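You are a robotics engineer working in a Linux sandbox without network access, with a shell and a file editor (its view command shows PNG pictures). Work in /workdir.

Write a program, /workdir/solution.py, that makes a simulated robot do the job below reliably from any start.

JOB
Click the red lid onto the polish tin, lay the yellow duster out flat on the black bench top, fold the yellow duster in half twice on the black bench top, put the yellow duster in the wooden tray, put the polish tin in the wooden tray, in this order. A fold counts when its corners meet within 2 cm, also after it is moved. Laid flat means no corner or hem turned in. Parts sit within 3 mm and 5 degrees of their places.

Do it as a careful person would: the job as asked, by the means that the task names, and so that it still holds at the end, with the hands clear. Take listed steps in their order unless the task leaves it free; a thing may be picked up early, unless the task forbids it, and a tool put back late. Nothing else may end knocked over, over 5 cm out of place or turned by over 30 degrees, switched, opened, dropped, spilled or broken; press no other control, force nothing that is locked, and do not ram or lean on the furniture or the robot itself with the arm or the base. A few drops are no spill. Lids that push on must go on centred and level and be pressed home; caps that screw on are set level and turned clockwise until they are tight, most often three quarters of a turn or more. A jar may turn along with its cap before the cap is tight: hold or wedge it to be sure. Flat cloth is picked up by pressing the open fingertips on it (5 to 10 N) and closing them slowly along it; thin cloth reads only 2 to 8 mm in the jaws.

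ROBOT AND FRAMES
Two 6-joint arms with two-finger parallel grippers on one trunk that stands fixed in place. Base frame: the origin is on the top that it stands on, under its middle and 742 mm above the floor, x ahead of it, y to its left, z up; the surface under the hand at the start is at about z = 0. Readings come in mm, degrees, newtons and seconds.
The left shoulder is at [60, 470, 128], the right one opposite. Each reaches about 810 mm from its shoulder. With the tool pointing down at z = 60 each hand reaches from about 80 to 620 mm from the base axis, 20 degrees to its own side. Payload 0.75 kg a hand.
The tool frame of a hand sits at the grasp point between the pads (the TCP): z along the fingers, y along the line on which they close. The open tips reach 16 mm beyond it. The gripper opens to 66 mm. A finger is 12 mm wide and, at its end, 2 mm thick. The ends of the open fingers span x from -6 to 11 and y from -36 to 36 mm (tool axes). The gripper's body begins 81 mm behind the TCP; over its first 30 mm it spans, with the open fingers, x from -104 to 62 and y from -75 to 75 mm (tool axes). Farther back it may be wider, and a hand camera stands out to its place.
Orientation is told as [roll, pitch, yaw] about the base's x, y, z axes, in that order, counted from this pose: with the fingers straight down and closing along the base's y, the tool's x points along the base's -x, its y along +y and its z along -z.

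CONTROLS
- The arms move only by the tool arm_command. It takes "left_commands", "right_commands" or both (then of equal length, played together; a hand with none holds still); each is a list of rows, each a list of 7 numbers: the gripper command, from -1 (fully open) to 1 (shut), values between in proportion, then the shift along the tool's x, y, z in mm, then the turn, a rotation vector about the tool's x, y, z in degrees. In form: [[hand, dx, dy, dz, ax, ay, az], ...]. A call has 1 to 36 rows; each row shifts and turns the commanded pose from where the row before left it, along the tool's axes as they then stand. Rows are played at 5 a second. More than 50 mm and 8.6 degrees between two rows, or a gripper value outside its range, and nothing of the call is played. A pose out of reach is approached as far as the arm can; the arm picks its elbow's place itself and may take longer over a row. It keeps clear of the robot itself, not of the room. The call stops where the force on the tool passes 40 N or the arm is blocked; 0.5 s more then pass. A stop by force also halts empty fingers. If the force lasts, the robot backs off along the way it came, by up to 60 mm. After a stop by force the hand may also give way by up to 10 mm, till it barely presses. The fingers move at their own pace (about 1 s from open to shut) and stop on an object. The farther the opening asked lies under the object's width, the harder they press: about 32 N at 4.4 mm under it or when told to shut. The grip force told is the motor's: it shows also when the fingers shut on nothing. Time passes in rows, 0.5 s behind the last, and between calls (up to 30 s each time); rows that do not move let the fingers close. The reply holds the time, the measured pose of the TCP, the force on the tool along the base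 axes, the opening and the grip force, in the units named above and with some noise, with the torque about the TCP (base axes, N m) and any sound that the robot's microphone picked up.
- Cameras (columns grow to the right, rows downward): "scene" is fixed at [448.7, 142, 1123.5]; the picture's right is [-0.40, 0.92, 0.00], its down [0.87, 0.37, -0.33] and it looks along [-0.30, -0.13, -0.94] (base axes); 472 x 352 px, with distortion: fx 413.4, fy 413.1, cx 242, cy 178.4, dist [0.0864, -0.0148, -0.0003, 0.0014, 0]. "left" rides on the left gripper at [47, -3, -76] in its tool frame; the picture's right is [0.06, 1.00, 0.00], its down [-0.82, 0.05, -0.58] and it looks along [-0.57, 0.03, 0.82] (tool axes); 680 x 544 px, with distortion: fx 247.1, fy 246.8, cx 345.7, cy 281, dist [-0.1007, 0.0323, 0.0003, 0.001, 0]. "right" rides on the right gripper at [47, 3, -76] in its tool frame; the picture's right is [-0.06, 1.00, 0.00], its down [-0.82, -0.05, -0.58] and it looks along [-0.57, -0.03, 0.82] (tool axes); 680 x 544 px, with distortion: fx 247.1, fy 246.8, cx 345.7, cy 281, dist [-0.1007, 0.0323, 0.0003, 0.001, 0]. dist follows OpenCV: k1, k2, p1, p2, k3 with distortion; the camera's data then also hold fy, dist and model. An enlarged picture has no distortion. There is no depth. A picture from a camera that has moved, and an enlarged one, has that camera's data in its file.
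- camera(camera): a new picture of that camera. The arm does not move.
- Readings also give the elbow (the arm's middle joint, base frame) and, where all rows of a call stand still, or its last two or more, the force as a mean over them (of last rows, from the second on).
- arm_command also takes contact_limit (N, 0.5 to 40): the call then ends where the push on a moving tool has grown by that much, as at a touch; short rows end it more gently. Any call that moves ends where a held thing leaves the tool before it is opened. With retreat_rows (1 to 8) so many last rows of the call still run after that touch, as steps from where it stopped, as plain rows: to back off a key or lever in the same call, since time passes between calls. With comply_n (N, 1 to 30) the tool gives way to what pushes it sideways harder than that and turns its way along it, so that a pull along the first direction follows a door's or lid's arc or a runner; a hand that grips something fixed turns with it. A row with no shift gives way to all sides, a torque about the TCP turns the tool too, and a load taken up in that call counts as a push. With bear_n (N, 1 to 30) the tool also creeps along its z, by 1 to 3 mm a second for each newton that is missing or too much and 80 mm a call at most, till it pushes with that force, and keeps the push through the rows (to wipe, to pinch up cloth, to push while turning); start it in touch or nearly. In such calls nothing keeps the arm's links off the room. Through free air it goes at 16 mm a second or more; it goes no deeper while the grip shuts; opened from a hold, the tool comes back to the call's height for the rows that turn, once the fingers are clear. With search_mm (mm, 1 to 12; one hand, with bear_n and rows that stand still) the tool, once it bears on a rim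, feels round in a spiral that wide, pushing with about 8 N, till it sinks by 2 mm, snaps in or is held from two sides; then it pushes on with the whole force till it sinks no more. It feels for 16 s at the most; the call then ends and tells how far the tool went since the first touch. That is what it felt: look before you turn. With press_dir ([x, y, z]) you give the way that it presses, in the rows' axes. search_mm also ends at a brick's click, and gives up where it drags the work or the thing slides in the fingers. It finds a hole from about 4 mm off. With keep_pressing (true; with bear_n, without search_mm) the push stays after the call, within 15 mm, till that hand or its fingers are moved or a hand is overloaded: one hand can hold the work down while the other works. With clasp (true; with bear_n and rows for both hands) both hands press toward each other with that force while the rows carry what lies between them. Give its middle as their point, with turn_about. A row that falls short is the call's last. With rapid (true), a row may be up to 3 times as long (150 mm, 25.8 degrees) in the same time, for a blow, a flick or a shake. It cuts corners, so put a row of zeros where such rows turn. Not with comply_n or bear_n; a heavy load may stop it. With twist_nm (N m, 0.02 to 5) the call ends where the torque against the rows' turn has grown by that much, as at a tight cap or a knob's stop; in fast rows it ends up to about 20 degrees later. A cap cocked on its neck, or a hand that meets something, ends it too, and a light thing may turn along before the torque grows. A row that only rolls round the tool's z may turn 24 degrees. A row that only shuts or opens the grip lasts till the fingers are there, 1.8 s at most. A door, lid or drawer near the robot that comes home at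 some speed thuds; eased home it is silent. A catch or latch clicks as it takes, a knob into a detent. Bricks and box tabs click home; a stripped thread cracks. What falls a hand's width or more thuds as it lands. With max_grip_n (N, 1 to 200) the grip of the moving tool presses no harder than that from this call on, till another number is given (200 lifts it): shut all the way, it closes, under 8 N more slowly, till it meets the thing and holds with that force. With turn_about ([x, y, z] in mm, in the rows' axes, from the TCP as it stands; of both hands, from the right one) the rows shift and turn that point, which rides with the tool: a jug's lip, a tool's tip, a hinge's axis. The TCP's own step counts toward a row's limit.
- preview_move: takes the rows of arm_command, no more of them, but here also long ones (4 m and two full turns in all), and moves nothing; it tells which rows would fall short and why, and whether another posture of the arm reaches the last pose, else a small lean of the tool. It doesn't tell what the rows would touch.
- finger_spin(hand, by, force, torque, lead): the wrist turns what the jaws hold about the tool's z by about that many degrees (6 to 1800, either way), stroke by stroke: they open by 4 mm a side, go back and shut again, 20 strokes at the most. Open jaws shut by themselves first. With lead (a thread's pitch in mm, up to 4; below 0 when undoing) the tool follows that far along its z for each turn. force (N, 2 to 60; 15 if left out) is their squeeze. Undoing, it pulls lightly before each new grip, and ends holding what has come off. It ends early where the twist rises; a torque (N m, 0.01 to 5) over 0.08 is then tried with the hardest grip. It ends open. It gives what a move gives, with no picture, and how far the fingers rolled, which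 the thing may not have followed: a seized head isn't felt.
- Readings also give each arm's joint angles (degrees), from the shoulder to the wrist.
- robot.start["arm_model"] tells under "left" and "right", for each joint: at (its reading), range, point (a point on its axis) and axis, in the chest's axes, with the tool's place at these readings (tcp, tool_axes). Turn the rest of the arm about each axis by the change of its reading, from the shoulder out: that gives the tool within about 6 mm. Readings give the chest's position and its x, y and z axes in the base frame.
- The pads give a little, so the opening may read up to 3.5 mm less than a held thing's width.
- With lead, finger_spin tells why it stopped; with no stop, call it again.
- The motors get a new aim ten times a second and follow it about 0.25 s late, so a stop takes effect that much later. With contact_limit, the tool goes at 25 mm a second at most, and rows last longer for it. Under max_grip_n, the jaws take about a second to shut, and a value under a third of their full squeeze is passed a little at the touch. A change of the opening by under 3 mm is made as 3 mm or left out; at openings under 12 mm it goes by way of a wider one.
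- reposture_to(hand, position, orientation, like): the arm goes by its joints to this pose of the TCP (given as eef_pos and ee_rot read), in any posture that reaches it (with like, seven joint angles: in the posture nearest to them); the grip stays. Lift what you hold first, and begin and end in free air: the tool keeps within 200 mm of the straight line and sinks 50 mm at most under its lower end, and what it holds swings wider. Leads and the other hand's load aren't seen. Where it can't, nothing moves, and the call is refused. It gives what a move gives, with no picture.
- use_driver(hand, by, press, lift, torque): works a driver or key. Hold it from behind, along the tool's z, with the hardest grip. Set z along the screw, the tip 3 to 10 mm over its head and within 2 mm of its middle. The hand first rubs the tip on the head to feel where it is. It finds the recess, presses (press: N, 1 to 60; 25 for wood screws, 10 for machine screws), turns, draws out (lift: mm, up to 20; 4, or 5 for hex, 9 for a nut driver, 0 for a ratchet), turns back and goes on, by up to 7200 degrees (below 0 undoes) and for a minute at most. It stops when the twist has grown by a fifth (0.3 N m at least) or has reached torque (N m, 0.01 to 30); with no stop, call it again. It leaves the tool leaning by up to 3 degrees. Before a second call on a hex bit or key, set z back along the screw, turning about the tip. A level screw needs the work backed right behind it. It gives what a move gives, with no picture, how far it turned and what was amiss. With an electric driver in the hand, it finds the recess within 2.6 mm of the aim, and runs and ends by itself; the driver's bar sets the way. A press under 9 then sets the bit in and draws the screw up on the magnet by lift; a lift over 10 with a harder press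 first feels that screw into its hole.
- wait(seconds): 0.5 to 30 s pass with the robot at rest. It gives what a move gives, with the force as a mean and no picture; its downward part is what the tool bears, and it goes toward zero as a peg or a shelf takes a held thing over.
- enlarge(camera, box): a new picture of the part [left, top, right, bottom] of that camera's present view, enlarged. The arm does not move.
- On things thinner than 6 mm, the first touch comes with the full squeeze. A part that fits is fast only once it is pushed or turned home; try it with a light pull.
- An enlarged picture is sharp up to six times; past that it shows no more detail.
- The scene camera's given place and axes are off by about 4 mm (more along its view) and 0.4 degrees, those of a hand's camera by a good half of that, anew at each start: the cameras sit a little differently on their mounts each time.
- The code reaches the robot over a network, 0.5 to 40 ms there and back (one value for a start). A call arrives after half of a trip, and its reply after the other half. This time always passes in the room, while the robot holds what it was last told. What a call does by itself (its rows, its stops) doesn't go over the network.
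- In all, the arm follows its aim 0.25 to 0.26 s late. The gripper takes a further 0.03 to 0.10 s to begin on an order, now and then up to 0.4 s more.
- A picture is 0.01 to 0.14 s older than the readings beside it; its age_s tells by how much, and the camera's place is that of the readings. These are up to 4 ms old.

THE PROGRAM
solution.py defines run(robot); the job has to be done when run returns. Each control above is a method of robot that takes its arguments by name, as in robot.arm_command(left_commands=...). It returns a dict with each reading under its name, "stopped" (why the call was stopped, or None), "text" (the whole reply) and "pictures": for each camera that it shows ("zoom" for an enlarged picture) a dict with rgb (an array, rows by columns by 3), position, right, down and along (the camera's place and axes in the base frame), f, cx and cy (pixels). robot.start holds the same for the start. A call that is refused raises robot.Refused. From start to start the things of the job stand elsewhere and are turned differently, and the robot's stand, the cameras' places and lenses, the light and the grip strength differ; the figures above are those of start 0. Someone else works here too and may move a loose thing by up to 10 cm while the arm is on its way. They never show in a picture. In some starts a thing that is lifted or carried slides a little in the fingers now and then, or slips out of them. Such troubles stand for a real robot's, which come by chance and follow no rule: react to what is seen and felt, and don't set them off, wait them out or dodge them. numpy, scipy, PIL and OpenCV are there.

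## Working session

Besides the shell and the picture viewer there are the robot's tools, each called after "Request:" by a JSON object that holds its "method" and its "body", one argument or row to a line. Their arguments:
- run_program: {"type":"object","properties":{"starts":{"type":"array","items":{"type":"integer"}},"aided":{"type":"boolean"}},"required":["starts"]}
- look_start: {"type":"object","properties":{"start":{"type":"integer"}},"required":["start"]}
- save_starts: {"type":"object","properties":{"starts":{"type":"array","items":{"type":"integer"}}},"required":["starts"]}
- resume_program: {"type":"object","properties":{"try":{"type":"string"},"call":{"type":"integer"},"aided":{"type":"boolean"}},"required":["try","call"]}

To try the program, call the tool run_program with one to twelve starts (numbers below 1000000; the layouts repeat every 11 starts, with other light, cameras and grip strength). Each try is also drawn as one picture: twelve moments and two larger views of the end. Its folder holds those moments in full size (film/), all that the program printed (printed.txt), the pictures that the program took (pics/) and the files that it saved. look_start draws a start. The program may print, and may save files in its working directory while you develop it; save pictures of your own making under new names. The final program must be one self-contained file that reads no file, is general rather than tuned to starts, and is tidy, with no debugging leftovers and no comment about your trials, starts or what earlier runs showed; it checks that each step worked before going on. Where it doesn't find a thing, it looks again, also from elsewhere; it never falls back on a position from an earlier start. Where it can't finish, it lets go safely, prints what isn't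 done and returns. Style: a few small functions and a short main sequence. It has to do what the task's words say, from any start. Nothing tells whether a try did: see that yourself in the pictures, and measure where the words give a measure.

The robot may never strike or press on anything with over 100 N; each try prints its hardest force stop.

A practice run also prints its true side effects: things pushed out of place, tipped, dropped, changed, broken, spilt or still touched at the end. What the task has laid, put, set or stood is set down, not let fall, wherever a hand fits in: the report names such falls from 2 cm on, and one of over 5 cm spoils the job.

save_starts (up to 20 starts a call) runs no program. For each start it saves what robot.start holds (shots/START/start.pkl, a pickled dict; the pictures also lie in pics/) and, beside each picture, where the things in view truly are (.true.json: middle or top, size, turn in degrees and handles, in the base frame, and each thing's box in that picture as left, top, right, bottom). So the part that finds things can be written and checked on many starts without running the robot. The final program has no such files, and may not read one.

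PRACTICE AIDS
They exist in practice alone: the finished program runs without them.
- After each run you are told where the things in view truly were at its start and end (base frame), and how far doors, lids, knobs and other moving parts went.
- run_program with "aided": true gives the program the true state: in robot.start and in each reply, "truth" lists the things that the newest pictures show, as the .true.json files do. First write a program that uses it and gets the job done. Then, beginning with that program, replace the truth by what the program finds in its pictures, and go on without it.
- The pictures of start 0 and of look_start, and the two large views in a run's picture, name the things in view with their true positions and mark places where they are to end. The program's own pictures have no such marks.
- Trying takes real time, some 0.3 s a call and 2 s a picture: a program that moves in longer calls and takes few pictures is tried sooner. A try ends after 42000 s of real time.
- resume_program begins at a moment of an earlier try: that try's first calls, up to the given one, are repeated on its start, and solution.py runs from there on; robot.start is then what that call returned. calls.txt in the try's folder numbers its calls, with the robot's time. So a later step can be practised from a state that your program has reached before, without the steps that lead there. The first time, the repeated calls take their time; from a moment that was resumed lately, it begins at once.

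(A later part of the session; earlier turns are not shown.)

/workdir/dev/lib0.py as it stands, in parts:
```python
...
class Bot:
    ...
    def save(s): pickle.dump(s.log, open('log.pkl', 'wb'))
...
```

```bash
cd /workdir; cat src/c_rig.py src/d_setup.py src/e_find.py
```

```text
# ---------------------------------------------------------------- the robot

def row(a, b, opening):
    """The row of an arm command that leads from pose a to pose b."""
    return [round(float(v), 4) for v in (1 - 2 * opening / WIDEST, *a[1].T @ (b[0] - a[0]), *turn_between(a[1], b[1]))]


class Rig:
    """The two arms and three cameras, moved and read in true coordinates."""

    PLAY = vec(0.33, 0.46, 0.42, 0.15, 0.12, 0.25)  # how far friction keeps each joint behind its command

    def __init__(self, robot):
        self.robot, self.reading, self.calibration = robot, dict(robot.start), Calibration()
        self.command, self.heard = {hand: self.joints(hand) for hand in HANDS}, ""
        self.opening = {hand: WIDEST if self.width(hand) > 60 else 0.0 for hand in HANDS}
        self.scene = self.tagged("scene", robot.start["pictures"].get("scene") or robot.camera(camera="scene")["pictures"]["scene"])

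    def read_pose(self, hand):
        rot = Rotation.from_euler("xyz", self.reading[hand + "_ee_rot"], degrees=True).as_matrix() @ FINGERS_DOWN
        return vec(*self.reading[hand + "_eef_pos"]), rot

    def joints(self, hand):
        roll = self.reading[hand + "_joint angles"][4] * (-1 if hand == "left" else 1)
        return inverse(hand, *self.read_pose(hand), roll)

    def pose(self, hand):
        return self.calibration.true_pose(hand, self.joints(hand))

    def width(self, hand):
        return self.reading[hand + "_gripper_width"]

    def tagged(self, camera, picture):
        point, rot = (np.zeros(3), np.eye(3)) if camera == "scene" else self.read_pose(camera)
        mount = rot.T @ (picture["position"] - point), rot.T @ camera_axes(picture)
        joints = None if camera == "scene" else self.joints(camera)
        return self.calibration.correct({**picture, "camera": camera, "mount": mount, "joints": joints})

    def look(self, camera):
        reply = self.robot.camera(camera=camera)
        self.reading.update(reply)
        picture = self.tagged(camera, reply["pictures"][camera])
        if camera == "scene":
            self.scene = picture
        return picture

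    def look_at(self, middle, half):
        """The scene camera's enlarged picture of a square of the bench."""
        scene = self.calibration.correct(self.scene)
        pixels = project(scene, [middle + half * heading(angle) for angle in range(0, 360, 45)])
        size = vec(*scene["rgb"].shape[1::-1])
        low = np.clip(pixels.min(0), 0, size - 24)
        box = [int(v) for v in (*low, *np.clip(pixels.max(0), low + 24, size))]
        return self.tagged("scene", self.robot.enlarge(camera="scene", box=box)["pictures"]["zoom"])

    def play(self, tracks, rest=0, **options):
        """Send each hand along its track of (joint angles, opening), one entry a row. True if nothing stopped it."""
        rows, ends = {}, {}
        for hand, track in tracks.items():
            before, rows[hand] = self.joints(hand), []
            lag, pose = self.command[hand] - before, forward(hand, self.command[hand])
            for q, opening in track:
                lag, before = np.clip(lag + 5 * wrap(q - before), -self.PLAY, self.PLAY), q
                last, pose = pose, forward(hand, q + lag)
                rows[hand].append(row(last, pose, opening))
            rows[hand] += [row(pose, pose, track[-1][1])] * rest
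            ends[hand], self.opening[hand] = before + lag, track[-1][1]
        finished = self.send(rows, **options)
        for hand in tracks:
            lag = np.clip(wrap(ends[hand] - self.joints(hand)), -self.PLAY, self.PLAY)
            self.command[hand] = self.joints(hand) + lag * finished
        return finished

    def send(self, rows, **options):
        steps = np.concatenate(list(rows.values()))
        if norm(steps[:, 1:4]).max() > 49.5 or norm(steps[:, 4:]).max() > 8.5:
            options["rapid"] = True
        for first in range(0, len(next(iter(rows.values()))), 36):
            self.reading.update(self.robot.arm_command(**{hand + "_commands": r[first:first + 36] for hand, r in rows.items()}, **options))
            self.heard += " ".join(line for line in self.reading["text"].splitlines() if line.startswith("heard"))
            if self.reading["stopped"]:
                return False
        return True

    def move(self, paths, pace=45.0, ease=False, rest=0, **options):
        """Move hands together in straight lines through their poses, at `pace` mm a row. A third entry sets the opening."""
        now = {hand: (*self.pose(hand), self.opening[hand]) for hand in paths}
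        tracks = {hand: [(self.joints(hand), None)] for hand in paths}
        for goals in zip(*paths.values()):
            goals = {hand: (*goal, now[hand][2])[:3] for hand, goal in zip(paths, goals)}
            twist = {hand: turn_between(now[hand][1], goals[hand][1]) for hand in paths}
            length = max(max(norm(goals[hand][0] - now[hand][0]) / pace, norm(twist[hand]) / max(pace / 4, 6)) for hand in paths)
            shares = np.linspace(0, 1, int(np.ceil(length * (1.3 if ease else 1) + 1e-6)) + 1)[1:]
            for share in shares - np.sin(2 * np.pi * shares) / 10 if ease else shares:
                for hand, (point, rot, _) in now.items():
                    pose = point + share * (goals[hand][0] - point), rot @ turn(share * twist[hand])
                    tracks[hand].append((self.calibration.joints_for(hand, *pose, tracks[hand][-1][0][3]), goals[hand][2]))
            now = goals
        return self.play({hand: track[1:] for hand, track in tracks.items()}, rest, **options)

    def swing(self, goals, pace=70.0, rest=0):
        """Move hands together to their poses by turning each joint evenly, for long ways through free air."""
        starts = {hand: self.joints(hand) for hand in goals}
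        ends = {hand: self.calibration.joints_for(hand, *goal[:2]) for hand, goal in goals.items()}
        length = 1.0
        for hand in goals:
            poses = [forward(hand, q) for q in np.linspace(starts[hand], ends[hand], 9)]
            for (a, rot_a), (b, rot_b) in zip(poses, poses[1:]):
                length = max(length, 8 * norm(b - a) / pace, 32 * norm(turn_between(rot_a, rot_b)) / pace)
        shares = np.linspace(0, 1, int(np.ceil(length)) + 2)[1:]
        shares -= np.sin(2 * np.pi * shares) / 16
        return self.play({hand: [(starts[hand] + share * (ends[hand] - starts[hand]), (*goal, self.opening[hand])[2]) for share in shares]
                          for hand, goal in goals.items()}, rest)

    def settle(self, goals, within=2.0, tries=3):
        """Correct the hands' poses till they are within so many mm of their goals. True if they are."""
        for left in range(tries, -1, -1):
            off = {hand: [goal] for hand, goal in goals.items() if norm(self.pose(hand)[0] - goal[0]) > within}
            if not off or not left:
                return not off
            self.move(off)

    def nudge(self, paths, **options):
        """Move hands by the steps between their poses, one a row: for hands that press on something and lag their command."""
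        rows = {}
        for hand, path in paths.items():
            read = [forward(hand, self.calibration.joints_for(hand, *pose[:2], self.joints(hand)[3])) for pose in path]
            openings = [(*pose, self.opening[hand])[2] for pose in path[1:]]
            rows[hand], self.opening[hand] = [row(*step) for step in zip(read, read[1:], openings)], openings[-1]
        self.send(rows, **options)
        self.command.update({hand: self.joints(hand) for hand in paths})

    def grip(self, hands, opening, rows=1, **options):
        """Set the fingers' opening and stand still for so many rows."""
        self.opening.update({hand: opening for hand in hands})
        self.send({hand: [[1 - 2 * opening / WIDEST] + [0] * 6] * rows for hand in hands}, **options)

    def lift(self, hands, way=24):
        """Take hands that have been pressing straight up."""
        self.nudge({hand: [raised(self.pose(hand), z) for z in np.linspace(0, way, 4)] for hand in hands})


# ---------------------------------------------------------------- getting ready

def side(hand):
    return 1 if hand == "left" else -1


def parked(hand):
    return vec(280, 490 * side(hand), 220), aim(0), WIDEST


def rise(rig, height=130.0):
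    """Bring hands that are low straight up."""
    low = {hand: [(at(point, height), rot)] for hand in HANDS for point, rot in [rig.pose(hand)] if point[2] < height - 30}
    for hand, [(point, rot)] in low.items():
        if not reachable(hand, point, rot):
            low[hand] = [(point - 50 * heading(outward(hand, point)), rot)]
    if low:
        rig.move(low)


def park(rig, rest=0):
    rise(rig)
    away = {hand: parked(hand) for hand in HANDS if norm(rig.pose(hand)[0] - parked(hand)[0]) > 20 or rig.opening[hand] < WIDEST}
    if away:
        rig.swing(away, rest=rest)


def tour(rig):
    """Pictures of the free part of the bench, from many postures and with all cameras."""
    s = side(rig.near)
    stops = {rig.near: [(300, 320, 230, 0, 0, 0), (260, 220, 150, -70, 0, 0), (290, 80, 150, -60, 0, 0), (260, 60, 280, 0, 25, 0),
                        (210, 130, 160, 0, 45, 0), (230, 170, 170, 30, 35, 70), (240, 200, 150, 70, 0, 0), (280, 260, 200, 20, -20, 20)],
             rig.far: [(270, -60, 250, 0, 10, 0), (260, 0, 150, -60, 0, 0), (250, 20, 170, -20, 35, -50), (250, 130, 150, 0, 40, 0),
                       (250, 60, 280, 20, 35, 0), (250, 20, 150, 60, 10, 0), (290, -20, 190, 30, 30, 50)]}
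    pictures = [rig.look_at(vec(x, y * s, 0), 130) for x, y in ((250, 30), (250, 250), (120, 150))]
    for hand in stops:
        for x, y, z, yaw, tilt, toward in stops[hand]:
            point = vec(x, y * s, z)
            rig.swing({hand: (point, aim(outward(hand, point) - s * yaw, tilt, outward(hand, point) - s * toward))}, rest=2)
            pictures.append(rig.look(hand))
        rig.swing({hand: parked(hand)})
    return pictures


def calibrate(rig):
    pictures = []
    for _ in range(2):
        pictures += tour(rig)
        rig.calibration, shared = fit_calibration(pictures, vec(220, 130 * side(rig.near)))
        if min(shared.values()) > 100:
            return
    raise Trouble("the cameras do not agree on where the bench is")


def get_ready(rig):
    """The duster is worked on beside the tray: the hand on that side is the near one, the hand on the tray's side the far one."""
    park(rig, rest=2)
    tray, _ = search(rig, find_tray, "tray")
    rig.near, rig.far = HANDS if tray[1] < 0 else HANDS[::-1]
    park(rig)
    calibrate(rig)


# ---------------------------------------------------------------- finding things

def coloured(picture, hues, saturations, darkest):
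    """Mask of a colour, ending where the colour has faded by half."""
    hue, saturation, value = cv2.split(cv2.cvtColor(blur(picture["rgb"], 0.8) / 255, cv2.COLOR_RGB2HSV))
    mask = (hues[0] < wrap(hue)) & (wrap(hue) < hues[1]) & (saturations[0] < saturation) & (saturation <= saturations[1]) & (value > darkest)
    strength = saturation * value * mask
    inner = cv2.erode(np.uint8(mask), disc(2)) > 0
    return inner | (strength > 0.5 * cv2.dilate(strength, disc(2)))


RED, WAX, YELLOW, WOOD = ((-18, 10), (0.3, 1), 0.1), ((20, 56), (0.33, 1), 0.16), ((26, 60), (0.56, 1), 0.16), ((22, 52), (0.2, 0.62), 0.42)
Round = namedtuple("Round", "name colour radius low top")  # the coloured part, a disc from height `low` to `top`
LID, TIN = Round("red lid", RED, 28.3, 1, 12.5), Round("polish tin", WAX, 23.3, 34, 35)
CLOSED_TIN = Round("closed tin", RED, 28.3, 27, 38.5)
LOOSE_LID = Round("lid on the tin", RED, 28.3, 33, 44)
HELD_LID_RADIUS = 27.9
TRAY = vec(320, 240)


def fit_round(picture, pixels, thing):
    """Middle and radius of the upright disc with this outline, and the share of the outline that fits it."""
    upper, lower = (on_level(picture, pixels, z)[:, :2] for z in (thing.top, thing.low))
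    grain = norm(at(upper.mean(0), thing.top) - picture["position"]) / picture["f"]

    def misfit(circle):
        share = np.clip(((circle[:2] - upper) * (lower - upper)).sum(1) / (norm(lower - upper) ** 2 + 1e-9), 0, 1)
        return norm(upper + share[:, None] * (lower - upper) - circle[:2]) - circle[2] + grain / 2

    fit = least_squares(misfit, [*upper.mean(0), thing.radius], loss="cauchy", f_scale=grain)
    return at(fit.x, thing.top), fit.x[2], np.mean(np.abs(fit.fun) < 0.5 + grain)


def find_round(picture, thing, slack=0.18, least=0.7):
    """The middle of the thing's top and its radius, if the picture shows it whole."""
    found = []
    for patch in patches(cv2.morphologyEx(np.uint8(coloured(picture, *thing.colour)), cv2.MORPH_OPEN, disc(1)), 50):
        pixels = outline(patch)
        spread = np.ptp(on_level(picture, pixels, thing.top), axis=0)[:2] / (2 * thing.radius)
        if 0.6 < spread.min() and spread.max() < 1.6:
            middle, radius, share = fit_round(picture, pixels, thing)
            around = project(picture, [middle + 2 * thing.radius * heading(angle) for angle in range(0, 360, 15)])
            bright = cv2.remap(picture["rgb"].max(2), np.float32(around)[None], None, cv2.INTER_NEAREST)
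            distinct = thing.colour is RED or np.median(bright) < 140
            if abs(radius / thing.radius - 1) < slack and share > least and distinct and -230 < middle[0] < 560:
                found.append((share, middle, radius))
    return max(found, key=lambda entry: entry[0])[1:] if found else None


def find_tray(picture):
    """The middle of the tray and the bearing of its length."""
    grid = Map((200, 0), 600, 4)
    light = coloured(picture, *WOOD) + 0.7 * coloured(picture, *YELLOW)
    wood, dark = grid.draw(picture, np.float32(light.clip(0, 1)), np.float32(picture["rgb"].max(2) < 110), z=20)
    offsets = np.abs(np.stack([Map((0, 0), 242, 4).places @ turn(angle * Z) for angle in range(0, 180, 2)])[..., :2]) - TRAY / 2
    best = 0.55, None
    for angle, beyond in zip(range(0, 180, 2), offsets.max(-1)):
        inside, around = np.float32(beyond < 0), np.float32((beyond > 6) & (beyond < 30))
        score = cv2.filter2D(wood, -1, inside / inside.sum()) * np.sqrt(np.abs(cv2.filter2D(dark, -1, around / around.sum())))
        if score.max() > best[0]:
            best = score.max(), (grid.place(np.unravel_index(score.argmax(), score.shape)[::-1]) + vec(2, 2, 0), angle)
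    return best[1]


def yellow(picture):
    """Mask of the duster's colour, without the duller and redder shade of wood."""
    mask = coloured(picture, *YELLOW)
    hue, saturation, _ = cv2.split(cv2.cvtColor(blur(picture["rgb"], 0.8) / 255, cv2.COLOR_RGB2HSV))
    return mask & (hue * saturation > 0.67 * np.percentile(np.append((hue * saturation)[mask], 0), 70))


def find_duster(picture, z=3.0):
    """The outline of the duster, as points on the level z."""
    for patch in patches(cv2.morphologyEx(np.uint8(yellow(picture)), cv2.MORPH_OPEN, disc(1)), 100)[:3]:
        points = on_level(picture, outline(patch), z)
        if 3500 < area(points) < 130000 and -260 < points[:, 0].mean() < 580:
            return points
    return None


def area(points):
    return cv2.contourArea(np.float32(points[:, :2]))


def depth(points, spot):
    """How far a spot lies inside an outline."""
    return cv2.pointPolygonTest(np.float32(points[:, :2]), (float(spot[0]), float(spot[1])), True)


def search(rig, finder, what):
    """What the finder makes of the first picture that shows it: from the scene camera, then from the hands, moved about."""
    for x, y, yaw in ((None,) * 3, (250, 170, 0), (130, 560, 0), (330, 330, 90), (120, 200, -90)):
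        if x is not None:
            rise(rig)
            points = {hand: vec(x, y * side(hand), 260) for hand in HANDS}
            rig.swing({hand: (point, aim(outward(hand, point) + yaw * side(hand))) for hand, point in points.items()}, rest=3)
        for camera in ("scene", *HANDS):
            found = finder(rig.look(camera))
            if found is not None:
                return found
    raise Trouble(f"the {what} is nowhere to be seen")
```

```bash
cd /workdir; ls -d tries/05* runs/05* 2>/dev/null; d=$(ls -d */05[0-2]* 2>/dev/null); for x in $d; do echo "== $x"; grep -v "^ *tray" $x/printed.txt | cut -c1-260 | tail -42; ls $x | head -40; done; python3 /tmp/feas.py 0
```

```text
runs/050_start100
runs/051_start100
runs/052_start100
== runs/050_start100
calls.txt
film
film.png
k_01hang.pkl
k_01hang.png
k_01lie.pkl
k_01lie.png
k_02hang.pkl
k_02hang.png
k_02lie.pkl
k_02lie.png
k_03down.pkl
k_03down.png
k_03hang.pkl
k_03hang.png
k_03hangs.pkl
k_03hangs.png
k_03lie.pkl
k_03lie.png
k_03up.pkl
k_03up.png
k_04lie.pkl
k_04lie.png
log.txt
pics
printed.txt
solution.py
t_01lie.pkl
t_02lie.pkl
t_03lie.pkl
t_04lie.pkl
== runs/051_start100
calls.txt
film
film.png
k_01hang.pkl
k_01hang.png
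k_01lie.pkl
k_01lie.png
k_02hang.pkl
k_02hang.png
k_02lie.pkl
k_02lie.png
k_03lie.pkl
k_03lie.png
k_04lie.pkl
k_04lie.png
k_05lie.pkl
k_05lie.png
k_06lie.pkl
k_06lie.png
log.txt
pics
printed.txt
solution.py
t_01lie.pkl
t_02lie.pkl
t_03lie.pkl
t_04lie.pkl
t_05lie.pkl
t_06lie.pkl
== runs/052_start100
calls.txt
film
film.png
k_01hang.pkl
k_01hang.png
k_01lie.pkl
k_01lie.png
k_02hang.pkl
k_02hang.png
k_02lie.pkl
k_02lie.png
k_03down.pkl
k_03down.png
k_03hang.pkl
k_03hang.png
k_03hangs.pkl
k_03hangs.png
k_03lie.pkl
k_03lie.png
k_03up.pkl
k_03up.png
k_04down.pkl
k_04down.png
k_04hang.pkl
k_04hang.png
k_04hangs.pkl
k_04hangs.png
k_04lie.pkl
k_04lie.png
k_04up.pkl
k_04up.png
k_05lie.pkl
k_05lie.png
log.txt
pics
printed.txt
solution.py
t_01lie.pkl
t_02lie.pkl
t_03lie.pkl
(218, 224, 6) 0.4s lean 35 hold -65.0 -4.0 pinch [ 183. -117.   14.] [180. -15.  13.] end [154. 162.  25.] [154. 265.  23.] q [array([-34., 160.]), array([-43., 151.])]
(145, 232, 7) 0.4s lean 38 hold -26.0 -15.0 pinch [ 183. -116.   14.] [180. -14.  12.] end [128. 163.  25.] [116. 265.  23.] q [array([-36., 160.]), array([-44., 151.])]
(203, 213, -4) 0.0s lean 32 hold -25.0 3.0 pinch [ 183. -118.   13.] [180. -15.  13.] end [170. 168.  24.] [188. 269.  24.] q [array([-27., 157.]), array([-36., 149.])]
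(78, 219, 5) 0.4s lean 41 hold 15.0 9.0 pinch [ 183. -116.   15.] [180. -13.  11.] end [ 86. 179.  26.] [ 99. 281.  22.] q [array([-40., 161.]), array([-47., 152.])]
(213, 179, -5) 0.0s lean 32 hold -26.0 3.0 pinch [ 183. -118.   13.] [180. -15.  13.] end [184. 134.  24.] [193. 236.  24.] q [array([-22., 154.]), array([-31., 146.])]
(188, 237, 17) 0.4s lean 41 hold -63.0 9.0 pinch [ 183. -116.   15.] [180. -13.  11.] end [129. 176.  26.] [121. 279.  22.] q [array([-37., 160.]), array([-45., 151.])]
(73, 220, 1) 0.2s lean 41 hold 15.0 9.0 pinch [ 183. -116.   15.] [180. -13.  11.] end [ 78. 179.  26.] [ 98. 280.  22.] q [array([-40., 161.]), array([-47., 151.])]
(235, -248, -7) 0.4s lean 44 hold -63.0 10.0 pinch [180. 110.  15.] [184.   7.  11.] end [ 167. -199.   26.] [ 176. -302.   22.] q [array([-33., 157.]), array([-41., 148.])]
(132, 213, 5) 0.1s lean 35 hold -26.0 4.0 pinch [ 183. -117.   14.] [180. -15.  13.] end [111. 164.  25.] [102. 266.  23.] q [array([-39., 162.]), array([-47., 153.])]
(206, 222, 14) 0.3s lean 38 hold -64.0 8.0 pinch [ 183. -116.   14.] [180. -14.  12.] end [144. 164.  25.] [141. 266.  23.] q [array([-34., 159.]), array([-43., 150.])]
(189, 247, 9) 0.5s lean 41 hold -65.0 -3.0 pinch [ 183. -116.   15.] [180. -13.  11.] end [128. 184.  26.] [123. 286.  22.] q [array([-39., 161.]), array([-47., 151.])]
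```

```bash
cd /workdir; for x in runs/05[0-2]*; do echo "== $x"; cut -c1-230 $x/log.txt | grep -v preview | tail -32; grep -n "SCOOP, BITE\|for hand, inset\|lean if\|for lean in range(3" $x/solution.py | cut -c1-220; done; python3 - <<'E'
from PIL import Image
fs=['runs/050_start100/k_03up.png','runs/052_start100/k_03up.png','runs/052_start100/k_04up.png','runs/050_start100/k_03hang.png','runs/052_start100/k_03hang.png','runs/052_start100/k_04hang.png']
ims=[Image.open(f).convert('RGB').resize((600,520)) for f in fs]
M=Image.new('RGB',(1800,1040))
for i,m in enumerate(ims): M.paste(m,(600*(i%3),520*(i//3)))
M.save('/tmp/m53.png')
E
```

```text
== runs/050_start100
T 1798804737.975441
   duster LIE 1 t=274 cover=0.998 sides=[309.8 310.8 301.6 308.6] frame=[319.1 317. ] [[71, -323, 1], [79, -11, 1], [394, -18, 2], [386, -321, 6]] open 0.98 top 9.0 pairs 312 all 444 xy 444
> fold_once t=274 .
   pinch t=291 (47, 10, 0, 0) True left at [233.6 -22.5] closing -2 lean 0 w=2.4 right at [ 224.8 -319.7] closing 178 lean 0 w=2.2
   duster hang w=[2.4, 2.0] [[388, -221, 20], [81, -263, 34], [74, -263, 35], [377, -222, 20]] open 0.1 top 179.0 pairs 11 all 317 xy 317
< fold_once True
   duster LIE 2 t=306 cover=0.498 sides=[312.6 152.4 308.4 151.2] frame=[322.2 156.4] [[397, -161, 1], [86, -174, 1], [77, -158, 1], [389, -147, 1]] open 0.51 top 19.0 pairs 18 all 320 xy 320
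> fold_again t=306 .
   shut t=325 46 {'left': 7.8, 'right': 2.2}
   shut t=335 51 {'right': 3.1}
   pinch t=336 (46, 21, 28, 2.95) True left at [232.1 -37.4] closing 3 lean 30 w=2.9 right at [ 237.1 -149.2] closing -177 lean 30 w=2.4
   duster hang w=[2.9, 2.4] [[538, -127, 26], [517, -147, 35], [514, -138, 23], [535, -118, 25]] open 0.09 top 179.0 pairs 15 all 36 xy 34
< fold_again True
   duster LIE 3 t=350 cover=0.246 sides=[141.  149.9 159.6 153.2] frame=[160.6 167.5] [[342, -129, 2], [323, -143, 6], [335, -129, 1], [337, -117, 2]] open 0.26 top 29.0 pairs 19 all 30 xy 30
> put_in_tray t=350 .
   tray [142. 230.   0.] 6 [145.0, 232.0, 14.0]
   shut t=368 46 {'left': 5.7, 'right': 8.3}
   pinch t=369 (46, 9, 14, 2.95) True left at [181.4 -17.9] closing 2 lean 27 w=3.8 right at [ 184.8 -123. ] closing -178 lean 31 w=2.2
   duster up w=[3.8, 2.2] [[350, -123, 2], [330, -139, 6], [341, -125, 1], [345, -111, 2]] open 0.24 top 27.0 pairs 18 all 32 xy 32
   duster hang w=[3.6, 2.2] [[277, 161, 45], [268, 159, 40], [260, 228, 7], [260, 218, 17]] open 0.09 top 200.0 pairs 14 all 79 xy 69
   duster hangs w=[3.6, 2.2] [[277, 161, 45], [268, 159, 40], [260, 228, 7], [260, 218, 17]] open 0.09 top 200.0 pairs 14 all 79 xy 69
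   duster down w=[3.6, 2.2] [[215, 155, 7], [213, 169, 8], [269, 248, 7], [221, 217, 7]] open 0.3 top 44.0 pairs 57 all 108 xy 108
   down t=377 left tip=[ 95.6 287.2  29.5] z=[0.06, -0.44, -0.89] F=[5.7, 0.5, 5.3] w=3.6 q=[-79.8 -42.3 166.6   1.1  27.6  26.1] 
   down t=377 right tip=[ 71.4 182.   21.3] z=[0.11, 0.49, -0.87] F=[-0.6, -0.3, 1.6] w=2.2 q=[89.6 46.5 58.9 -5.6 46.2  8.9] 
   duster LIE 4 t=384 cover=0.304 sides=[151.2 154.4 195.9 149. ] frame=[201.3 201. ] [[215, 156, 7], [212, 169, 8], [269, 248, 7], [221, 217, 7]] open 0.31 top 42.0 pairs 57 all 107 xy 107
< put_in_tray False
False
T 1798806043.5331767
1411:SCOOP, BITE = Pinch(46, 9, 14, 2.95), 28.0  # the folded duster is held so far from its last crease
1466:    for hand, inset in ((rig.far, 12), (rig.near, 18)):
1470:    plans = ({hand: plan_carrier(hand, holds, crease, goal, way, lean if hand == rig.near else 56 - lean) for hand in HANDS}
1471:             for lean in range(30, 52, 4) for goal, way in berths)
== runs/051_start100
T 1798808540.5921016
   duster LIE 1 t=274 cover=0.998 sides=[309.7 310.6 301.5 308.6] frame=[319.1 316.9] [[71, -323, 1], [79, -11, 1], [394, -18, 2], [386, -321, 6]] open 0.98 top 9.0 pairs 312 all 444 xy 444
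> fold_once t=274 .
   pinch t=295 (47, 10, 0, 0) True left at [233.7 -22.5] closing -2 lean 0 w=2.7 right at [ 224.6 -319.7] closing 178 lean 0 w=2.5
   duster hang w=[2.7, 2.5] [[388, -218, 21], [82, -260, 39], [82, -259, 29], [382, -219, 21]] open 0.12 top 181.0 pairs 10 all 309 xy 309
< fold_once True
   duster LIE 2 t=311 cover=0.504 sides=[315.6 153.2 310.5 152.7] frame=[320.7 158.2] [[409, -160, 2], [98, -192, 2], [96, -191, 1], [402, -153, 1]] open 0.51 top 16.0 pairs 10 all 315 xy 315
> fold_again t=311 .
   shut t=328 46 {'left': 2.1, 'right': 3.9}
   shut t=343 51 {'left': 9.8}
   pinch t=344 (46, 21, 28, 2.85) True left at [234.5 -44.2] closing 6 lean 30 w=3.1 right at [ 245.8 -158.7] closing -174 lean 30 w=3.8
   duster hang w=[2.9, 3.8] [[533, -151, 29], [518, -130, 28], [520, -134, 23], [536, -145, 25]] open 0.1 top 181.0 pairs 8 all 26 xy 26
< fold_again True
   duster LIE 3 t=358 cover=0.259 sides=[146.7 149.6 151.2 160.5] frame=[176.8 162.1] [[330, -157, 1], [327, -138, 1], [333, -134, 2], [332, -149, 1]] open 0.27 top 21.0 pairs 8 all 23 xy 23
   STOP t=376 stopped in row 3 (left hand): the held thing left the tool; the commanded pose is now the measured one {'left': (array([217. ,   3.8,  11.3]), [-1.1, 1.5, 0.7]), 'right': (array([ 212.7, -122.2,   14.4]), [-1.2, 0.1,
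   pinch t=376 (54, 9, 14, 0) False left at [191.5  -6.8] closing -4 lean 29 w=0.0 right at [ 188.7 -109.7] closing 176 lean 32 w=9.5
   duster LIE 4 t=383 cover=0.252 sides=[142.1 144.4 151.3 159.9] frame=[177.  161.3] [[340, -164, 1], [334, -144, 1], [340, -140, 2], [340, -156, 1]] open 0.27 top 25.0 pairs 8 all 24 xy 24
   tray [142. 230.   0.] 6 [145.0, 232.0, 14.0]
   pinch t=407 (54, 9, 14, 0) True left at [198.2 -13.6] closing -3 lean 14 w=1.5 right at [ 204.7 -105. ] closing 177 lean 47 w=6.0
   duster LIE 5 t=415 cover=0.249 sides=[146.6 135.4 151.9 160. ] frame=[180.9 163.8] [[340, -179, 1], [341, -154, 2], [347, -150, 2], [346, -165, 1]] open 0.27 top 29.0 pairs 15 all 30 xy 30
   tray [142. 230.   0.] 6 [145.0, 232.0, 14.0]
   pinch t=433 (54, 9, 14, 0) True left at [209.6 -21.2] closing -6 lean 23 w=1.8 right at [ 214.9 -101.5] closing 174 lean 38 w=8.3
   duster LIE 6 t=441 cover=0.254 sides=[150.4 136.2 179.8 134.1] frame=[181.5 160.6] [[351, -171, 1], [352, -146, 2], [358, -141, 2], [358, -157, 1]] open 0.27 top 28.0 pairs 16 all 31 xy 31
T 1798809878.6715806
1415:SCOOP, BITE = Pinch(54, 9, 14), 36.0  # the folded duster is held so far from its last crease
1469:    for hand, inset in ((rig.far, 9), (rig.near, 27 + deeper / 2)):
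1473:    plans = ({hand: plan_carrier(hand, holds[hand], middle, crease, berth, lean if hand == rig.near else 60 + deeper / 2 - lean) for hand in HANDS}
1474:             for lean in range(32, 52, 3) for berth in berths)
== runs/052_start100
T 1798810539.526493
   duster LIE 1 t=274 cover=0.998 sides=[309.7 310.6 301.5 308.6] frame=[319.1 316.9] [[71, -323, 1], [79, -11, 1], [394, -18, 2], [386, -321, 6]] open 0.98 top 9.0 pairs 312 all 444 xy 444
> fold_once t=274 .
   pinch t=295 (47, 10, 0, 0) True left at [233.7 -22.5] closing -2 lean 0 w=2.7 right at [ 224.6 -319.7] closing 178 lean 0 w=2.5
   duster hang w=[2.7, 2.5] [[389, -223, 21], [82, -259, 38], [81, -250, 28], [383, -223, 20]] open 0.11 top 181.0 pairs 13 all 310 xy 309
< fold_once True
   duster LIE 2 t=311 cover=0.507 sides=[314.5 154.4 310.8 152.7] frame=[320.8 158.6] [[407, -163, 3], [96, -192, 2], [93, -190, 1], [399, -159, 1]] open 0.51 top 15.0 pairs 9 all 315 xy 315
> fold_again t=311 .
   shut t=329 46 {'left': 2.0, 'right': 3.5}
   pinch t=331 (46, 21, 28, 2.85) True left at [234.3 -44.7] closing 5 lean 30 w=2.0 right at [ 245.4 -159.9] closing -175 lean 30 w=3.5
   duster hang w=[2.0, 3.5] [[533, -143, 22], [512, -141, 27], [517, -148, 22], [531, -139, 21]] open 0.1 top 177.0 pairs 10 all 22 xy 21
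< fold_again True
   duster LIE 3 t=345 cover=0.245 sides=[142.2 150.4 154.5 157.4] frame=[157.4 164.7] [[342, -129, 5], [330, -137, 3], [335, -135, 3], [340, -129, 4]] open 0.26 top 26.0 pairs 5 all 15 xy 14
   pinch t=360 (52, 9, 14, 0) True left at [186.7 -15.9] closing 3 lean 31 w=3.6 right at [ 191.2 -112.2] closing -177 lean 32 w=3.6
   duster up w=[3.6, 3.6] [[344, -130, 5], [332, -140, 3], [339, -137, 3], [344, -131, 4]] open 0.22 top 35.0 pairs 8 all 16 xy 16
   duster hang w=[3.4, 3.6] [[398, -146, 38], [388, -143, 26], [385, -153, 36], [395, -145, 36]] open 0.07 top 182.0 pairs 14 all 16 xy 15
   duster hangs w=[3.4, 3.6] [[398, -146, 38], [388, -143, 26], [385, -153, 36], [395, -145, 36]] open 0.07 top 182.0 pairs 14 all 16 xy 15
   duster down w=[3.5, 3.6] [[346, -143, 5], [344, -149, 1], [343, -151, 3], [346, -145, 4]] open 0.22 top 33.0 pairs 3 all 9 xy 9
   down t=367 left tip=[218.  -20.4  18.5] z=[0.06, -0.5, -0.86] F=[0.8, -0.9, 2.5] w=3.5 q=[-71.2  22.3 104.8 -11.7  22.6  37.9] 
   down t=367 right tip=[ 217.8 -118.8   20.4] z=[0.06, 0.53, -0.85] F=[-0.1, 1.5, 2.9] w=3.6 q=[ 56.7   3.4 133.5  50.   19.8 -75.9] 
   duster LIE 4 t=373 cover=0.248 sides=[150.5 148.9 161.9 147.8] frame=[164.2 157.5] [[346, -144, 5], [343, -149, 1], [342, -152, 3], [345, -146, 4]] open 0.26 top 15.0 pairs 4 all 9 xy 9
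   tray [142. 230.   0.] 6 [145.0, 232.0, 14.0]
   pinch t=390 (52, 9, 14, 0) True left at [201.8 -16.4] closing -3 lean 22 w=5.0 right at [ 197.6 -113.6] closing 177 lean 41 w=10.5
   duster up w=[5.0, 10.5] [[344, -137, 6], [350, -139, 2], [349, -142, 3], [351, -133, 4]] open 0.22 top 32.0 pairs 8 all 9 xy 9
   duster hang w=[4.9, 10.4] [[387, 156, 55], [368, 164, 31], [385, 186, 22], [394, 194, 21]] open 0.09 top 197.0 pairs 32 all 51 xy 40
   duster hangs w=[4.9, 10.4] [[387, 156, 55], [368, 164, 31], [385, 186, 22], [394, 194, 21]] open 0.09 top 197.0 pairs 32 all 51 xy 40
   duster down w=[4.9, 10.5] [[289, 171, 9], [305, 172, 11], [323, 219, 38], [322, 211, 38]] open 0.25 top 42.0 pairs 16 all 66 xy 59
   down t=398 left tip=[165.1 288.1  24.2] z=[0.02, -0.36, -0.93] F=[1.7, 0.5, 2.8] w=4.9 q=[-48.7 -26.8 158.4 -19.8  32.4  72.1] 
   down t=398 right tip=[158.8 188.5  18.7] z=[0.12, 0.64, -0.76] F=[-0.8, 0.9, 3.0] w=10.5 q=[80.3 43.9 69.3  1.2 26.5 -3.6] 
   duster LIE 5 t=405 cover=0.264 sides=[149.  148.7 156.4 156.3] frame=[185.2 169.9] [[284, 167, 9], [302, 171, 12], [320, 217, 38], [319, 209, 38]] open 0.27 top 40.0 pairs 19 all 68 xy 62
   tray [142. 230.   0.] 6 [145.0, 232.0, 14.0]
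T 1798811706.9542882
1415:SCOOP, BITE = Pinch(52, 9, 14), 34.0  # the folded duster is held so far from its last crease
1469:    for hand, inset in ((rig.far, 16 + deeper / 4), (rig.near, 23 + deeper / 2)):
1473:    plans = ({hand: plan_carrier(hand, holds[hand], middle, crease, berth, lean if hand == rig.near else 62 + deeper / 2 - lean) for hand in HANDS}
1474:             for lean in range(32, 52, 3) for berth in berths)
```

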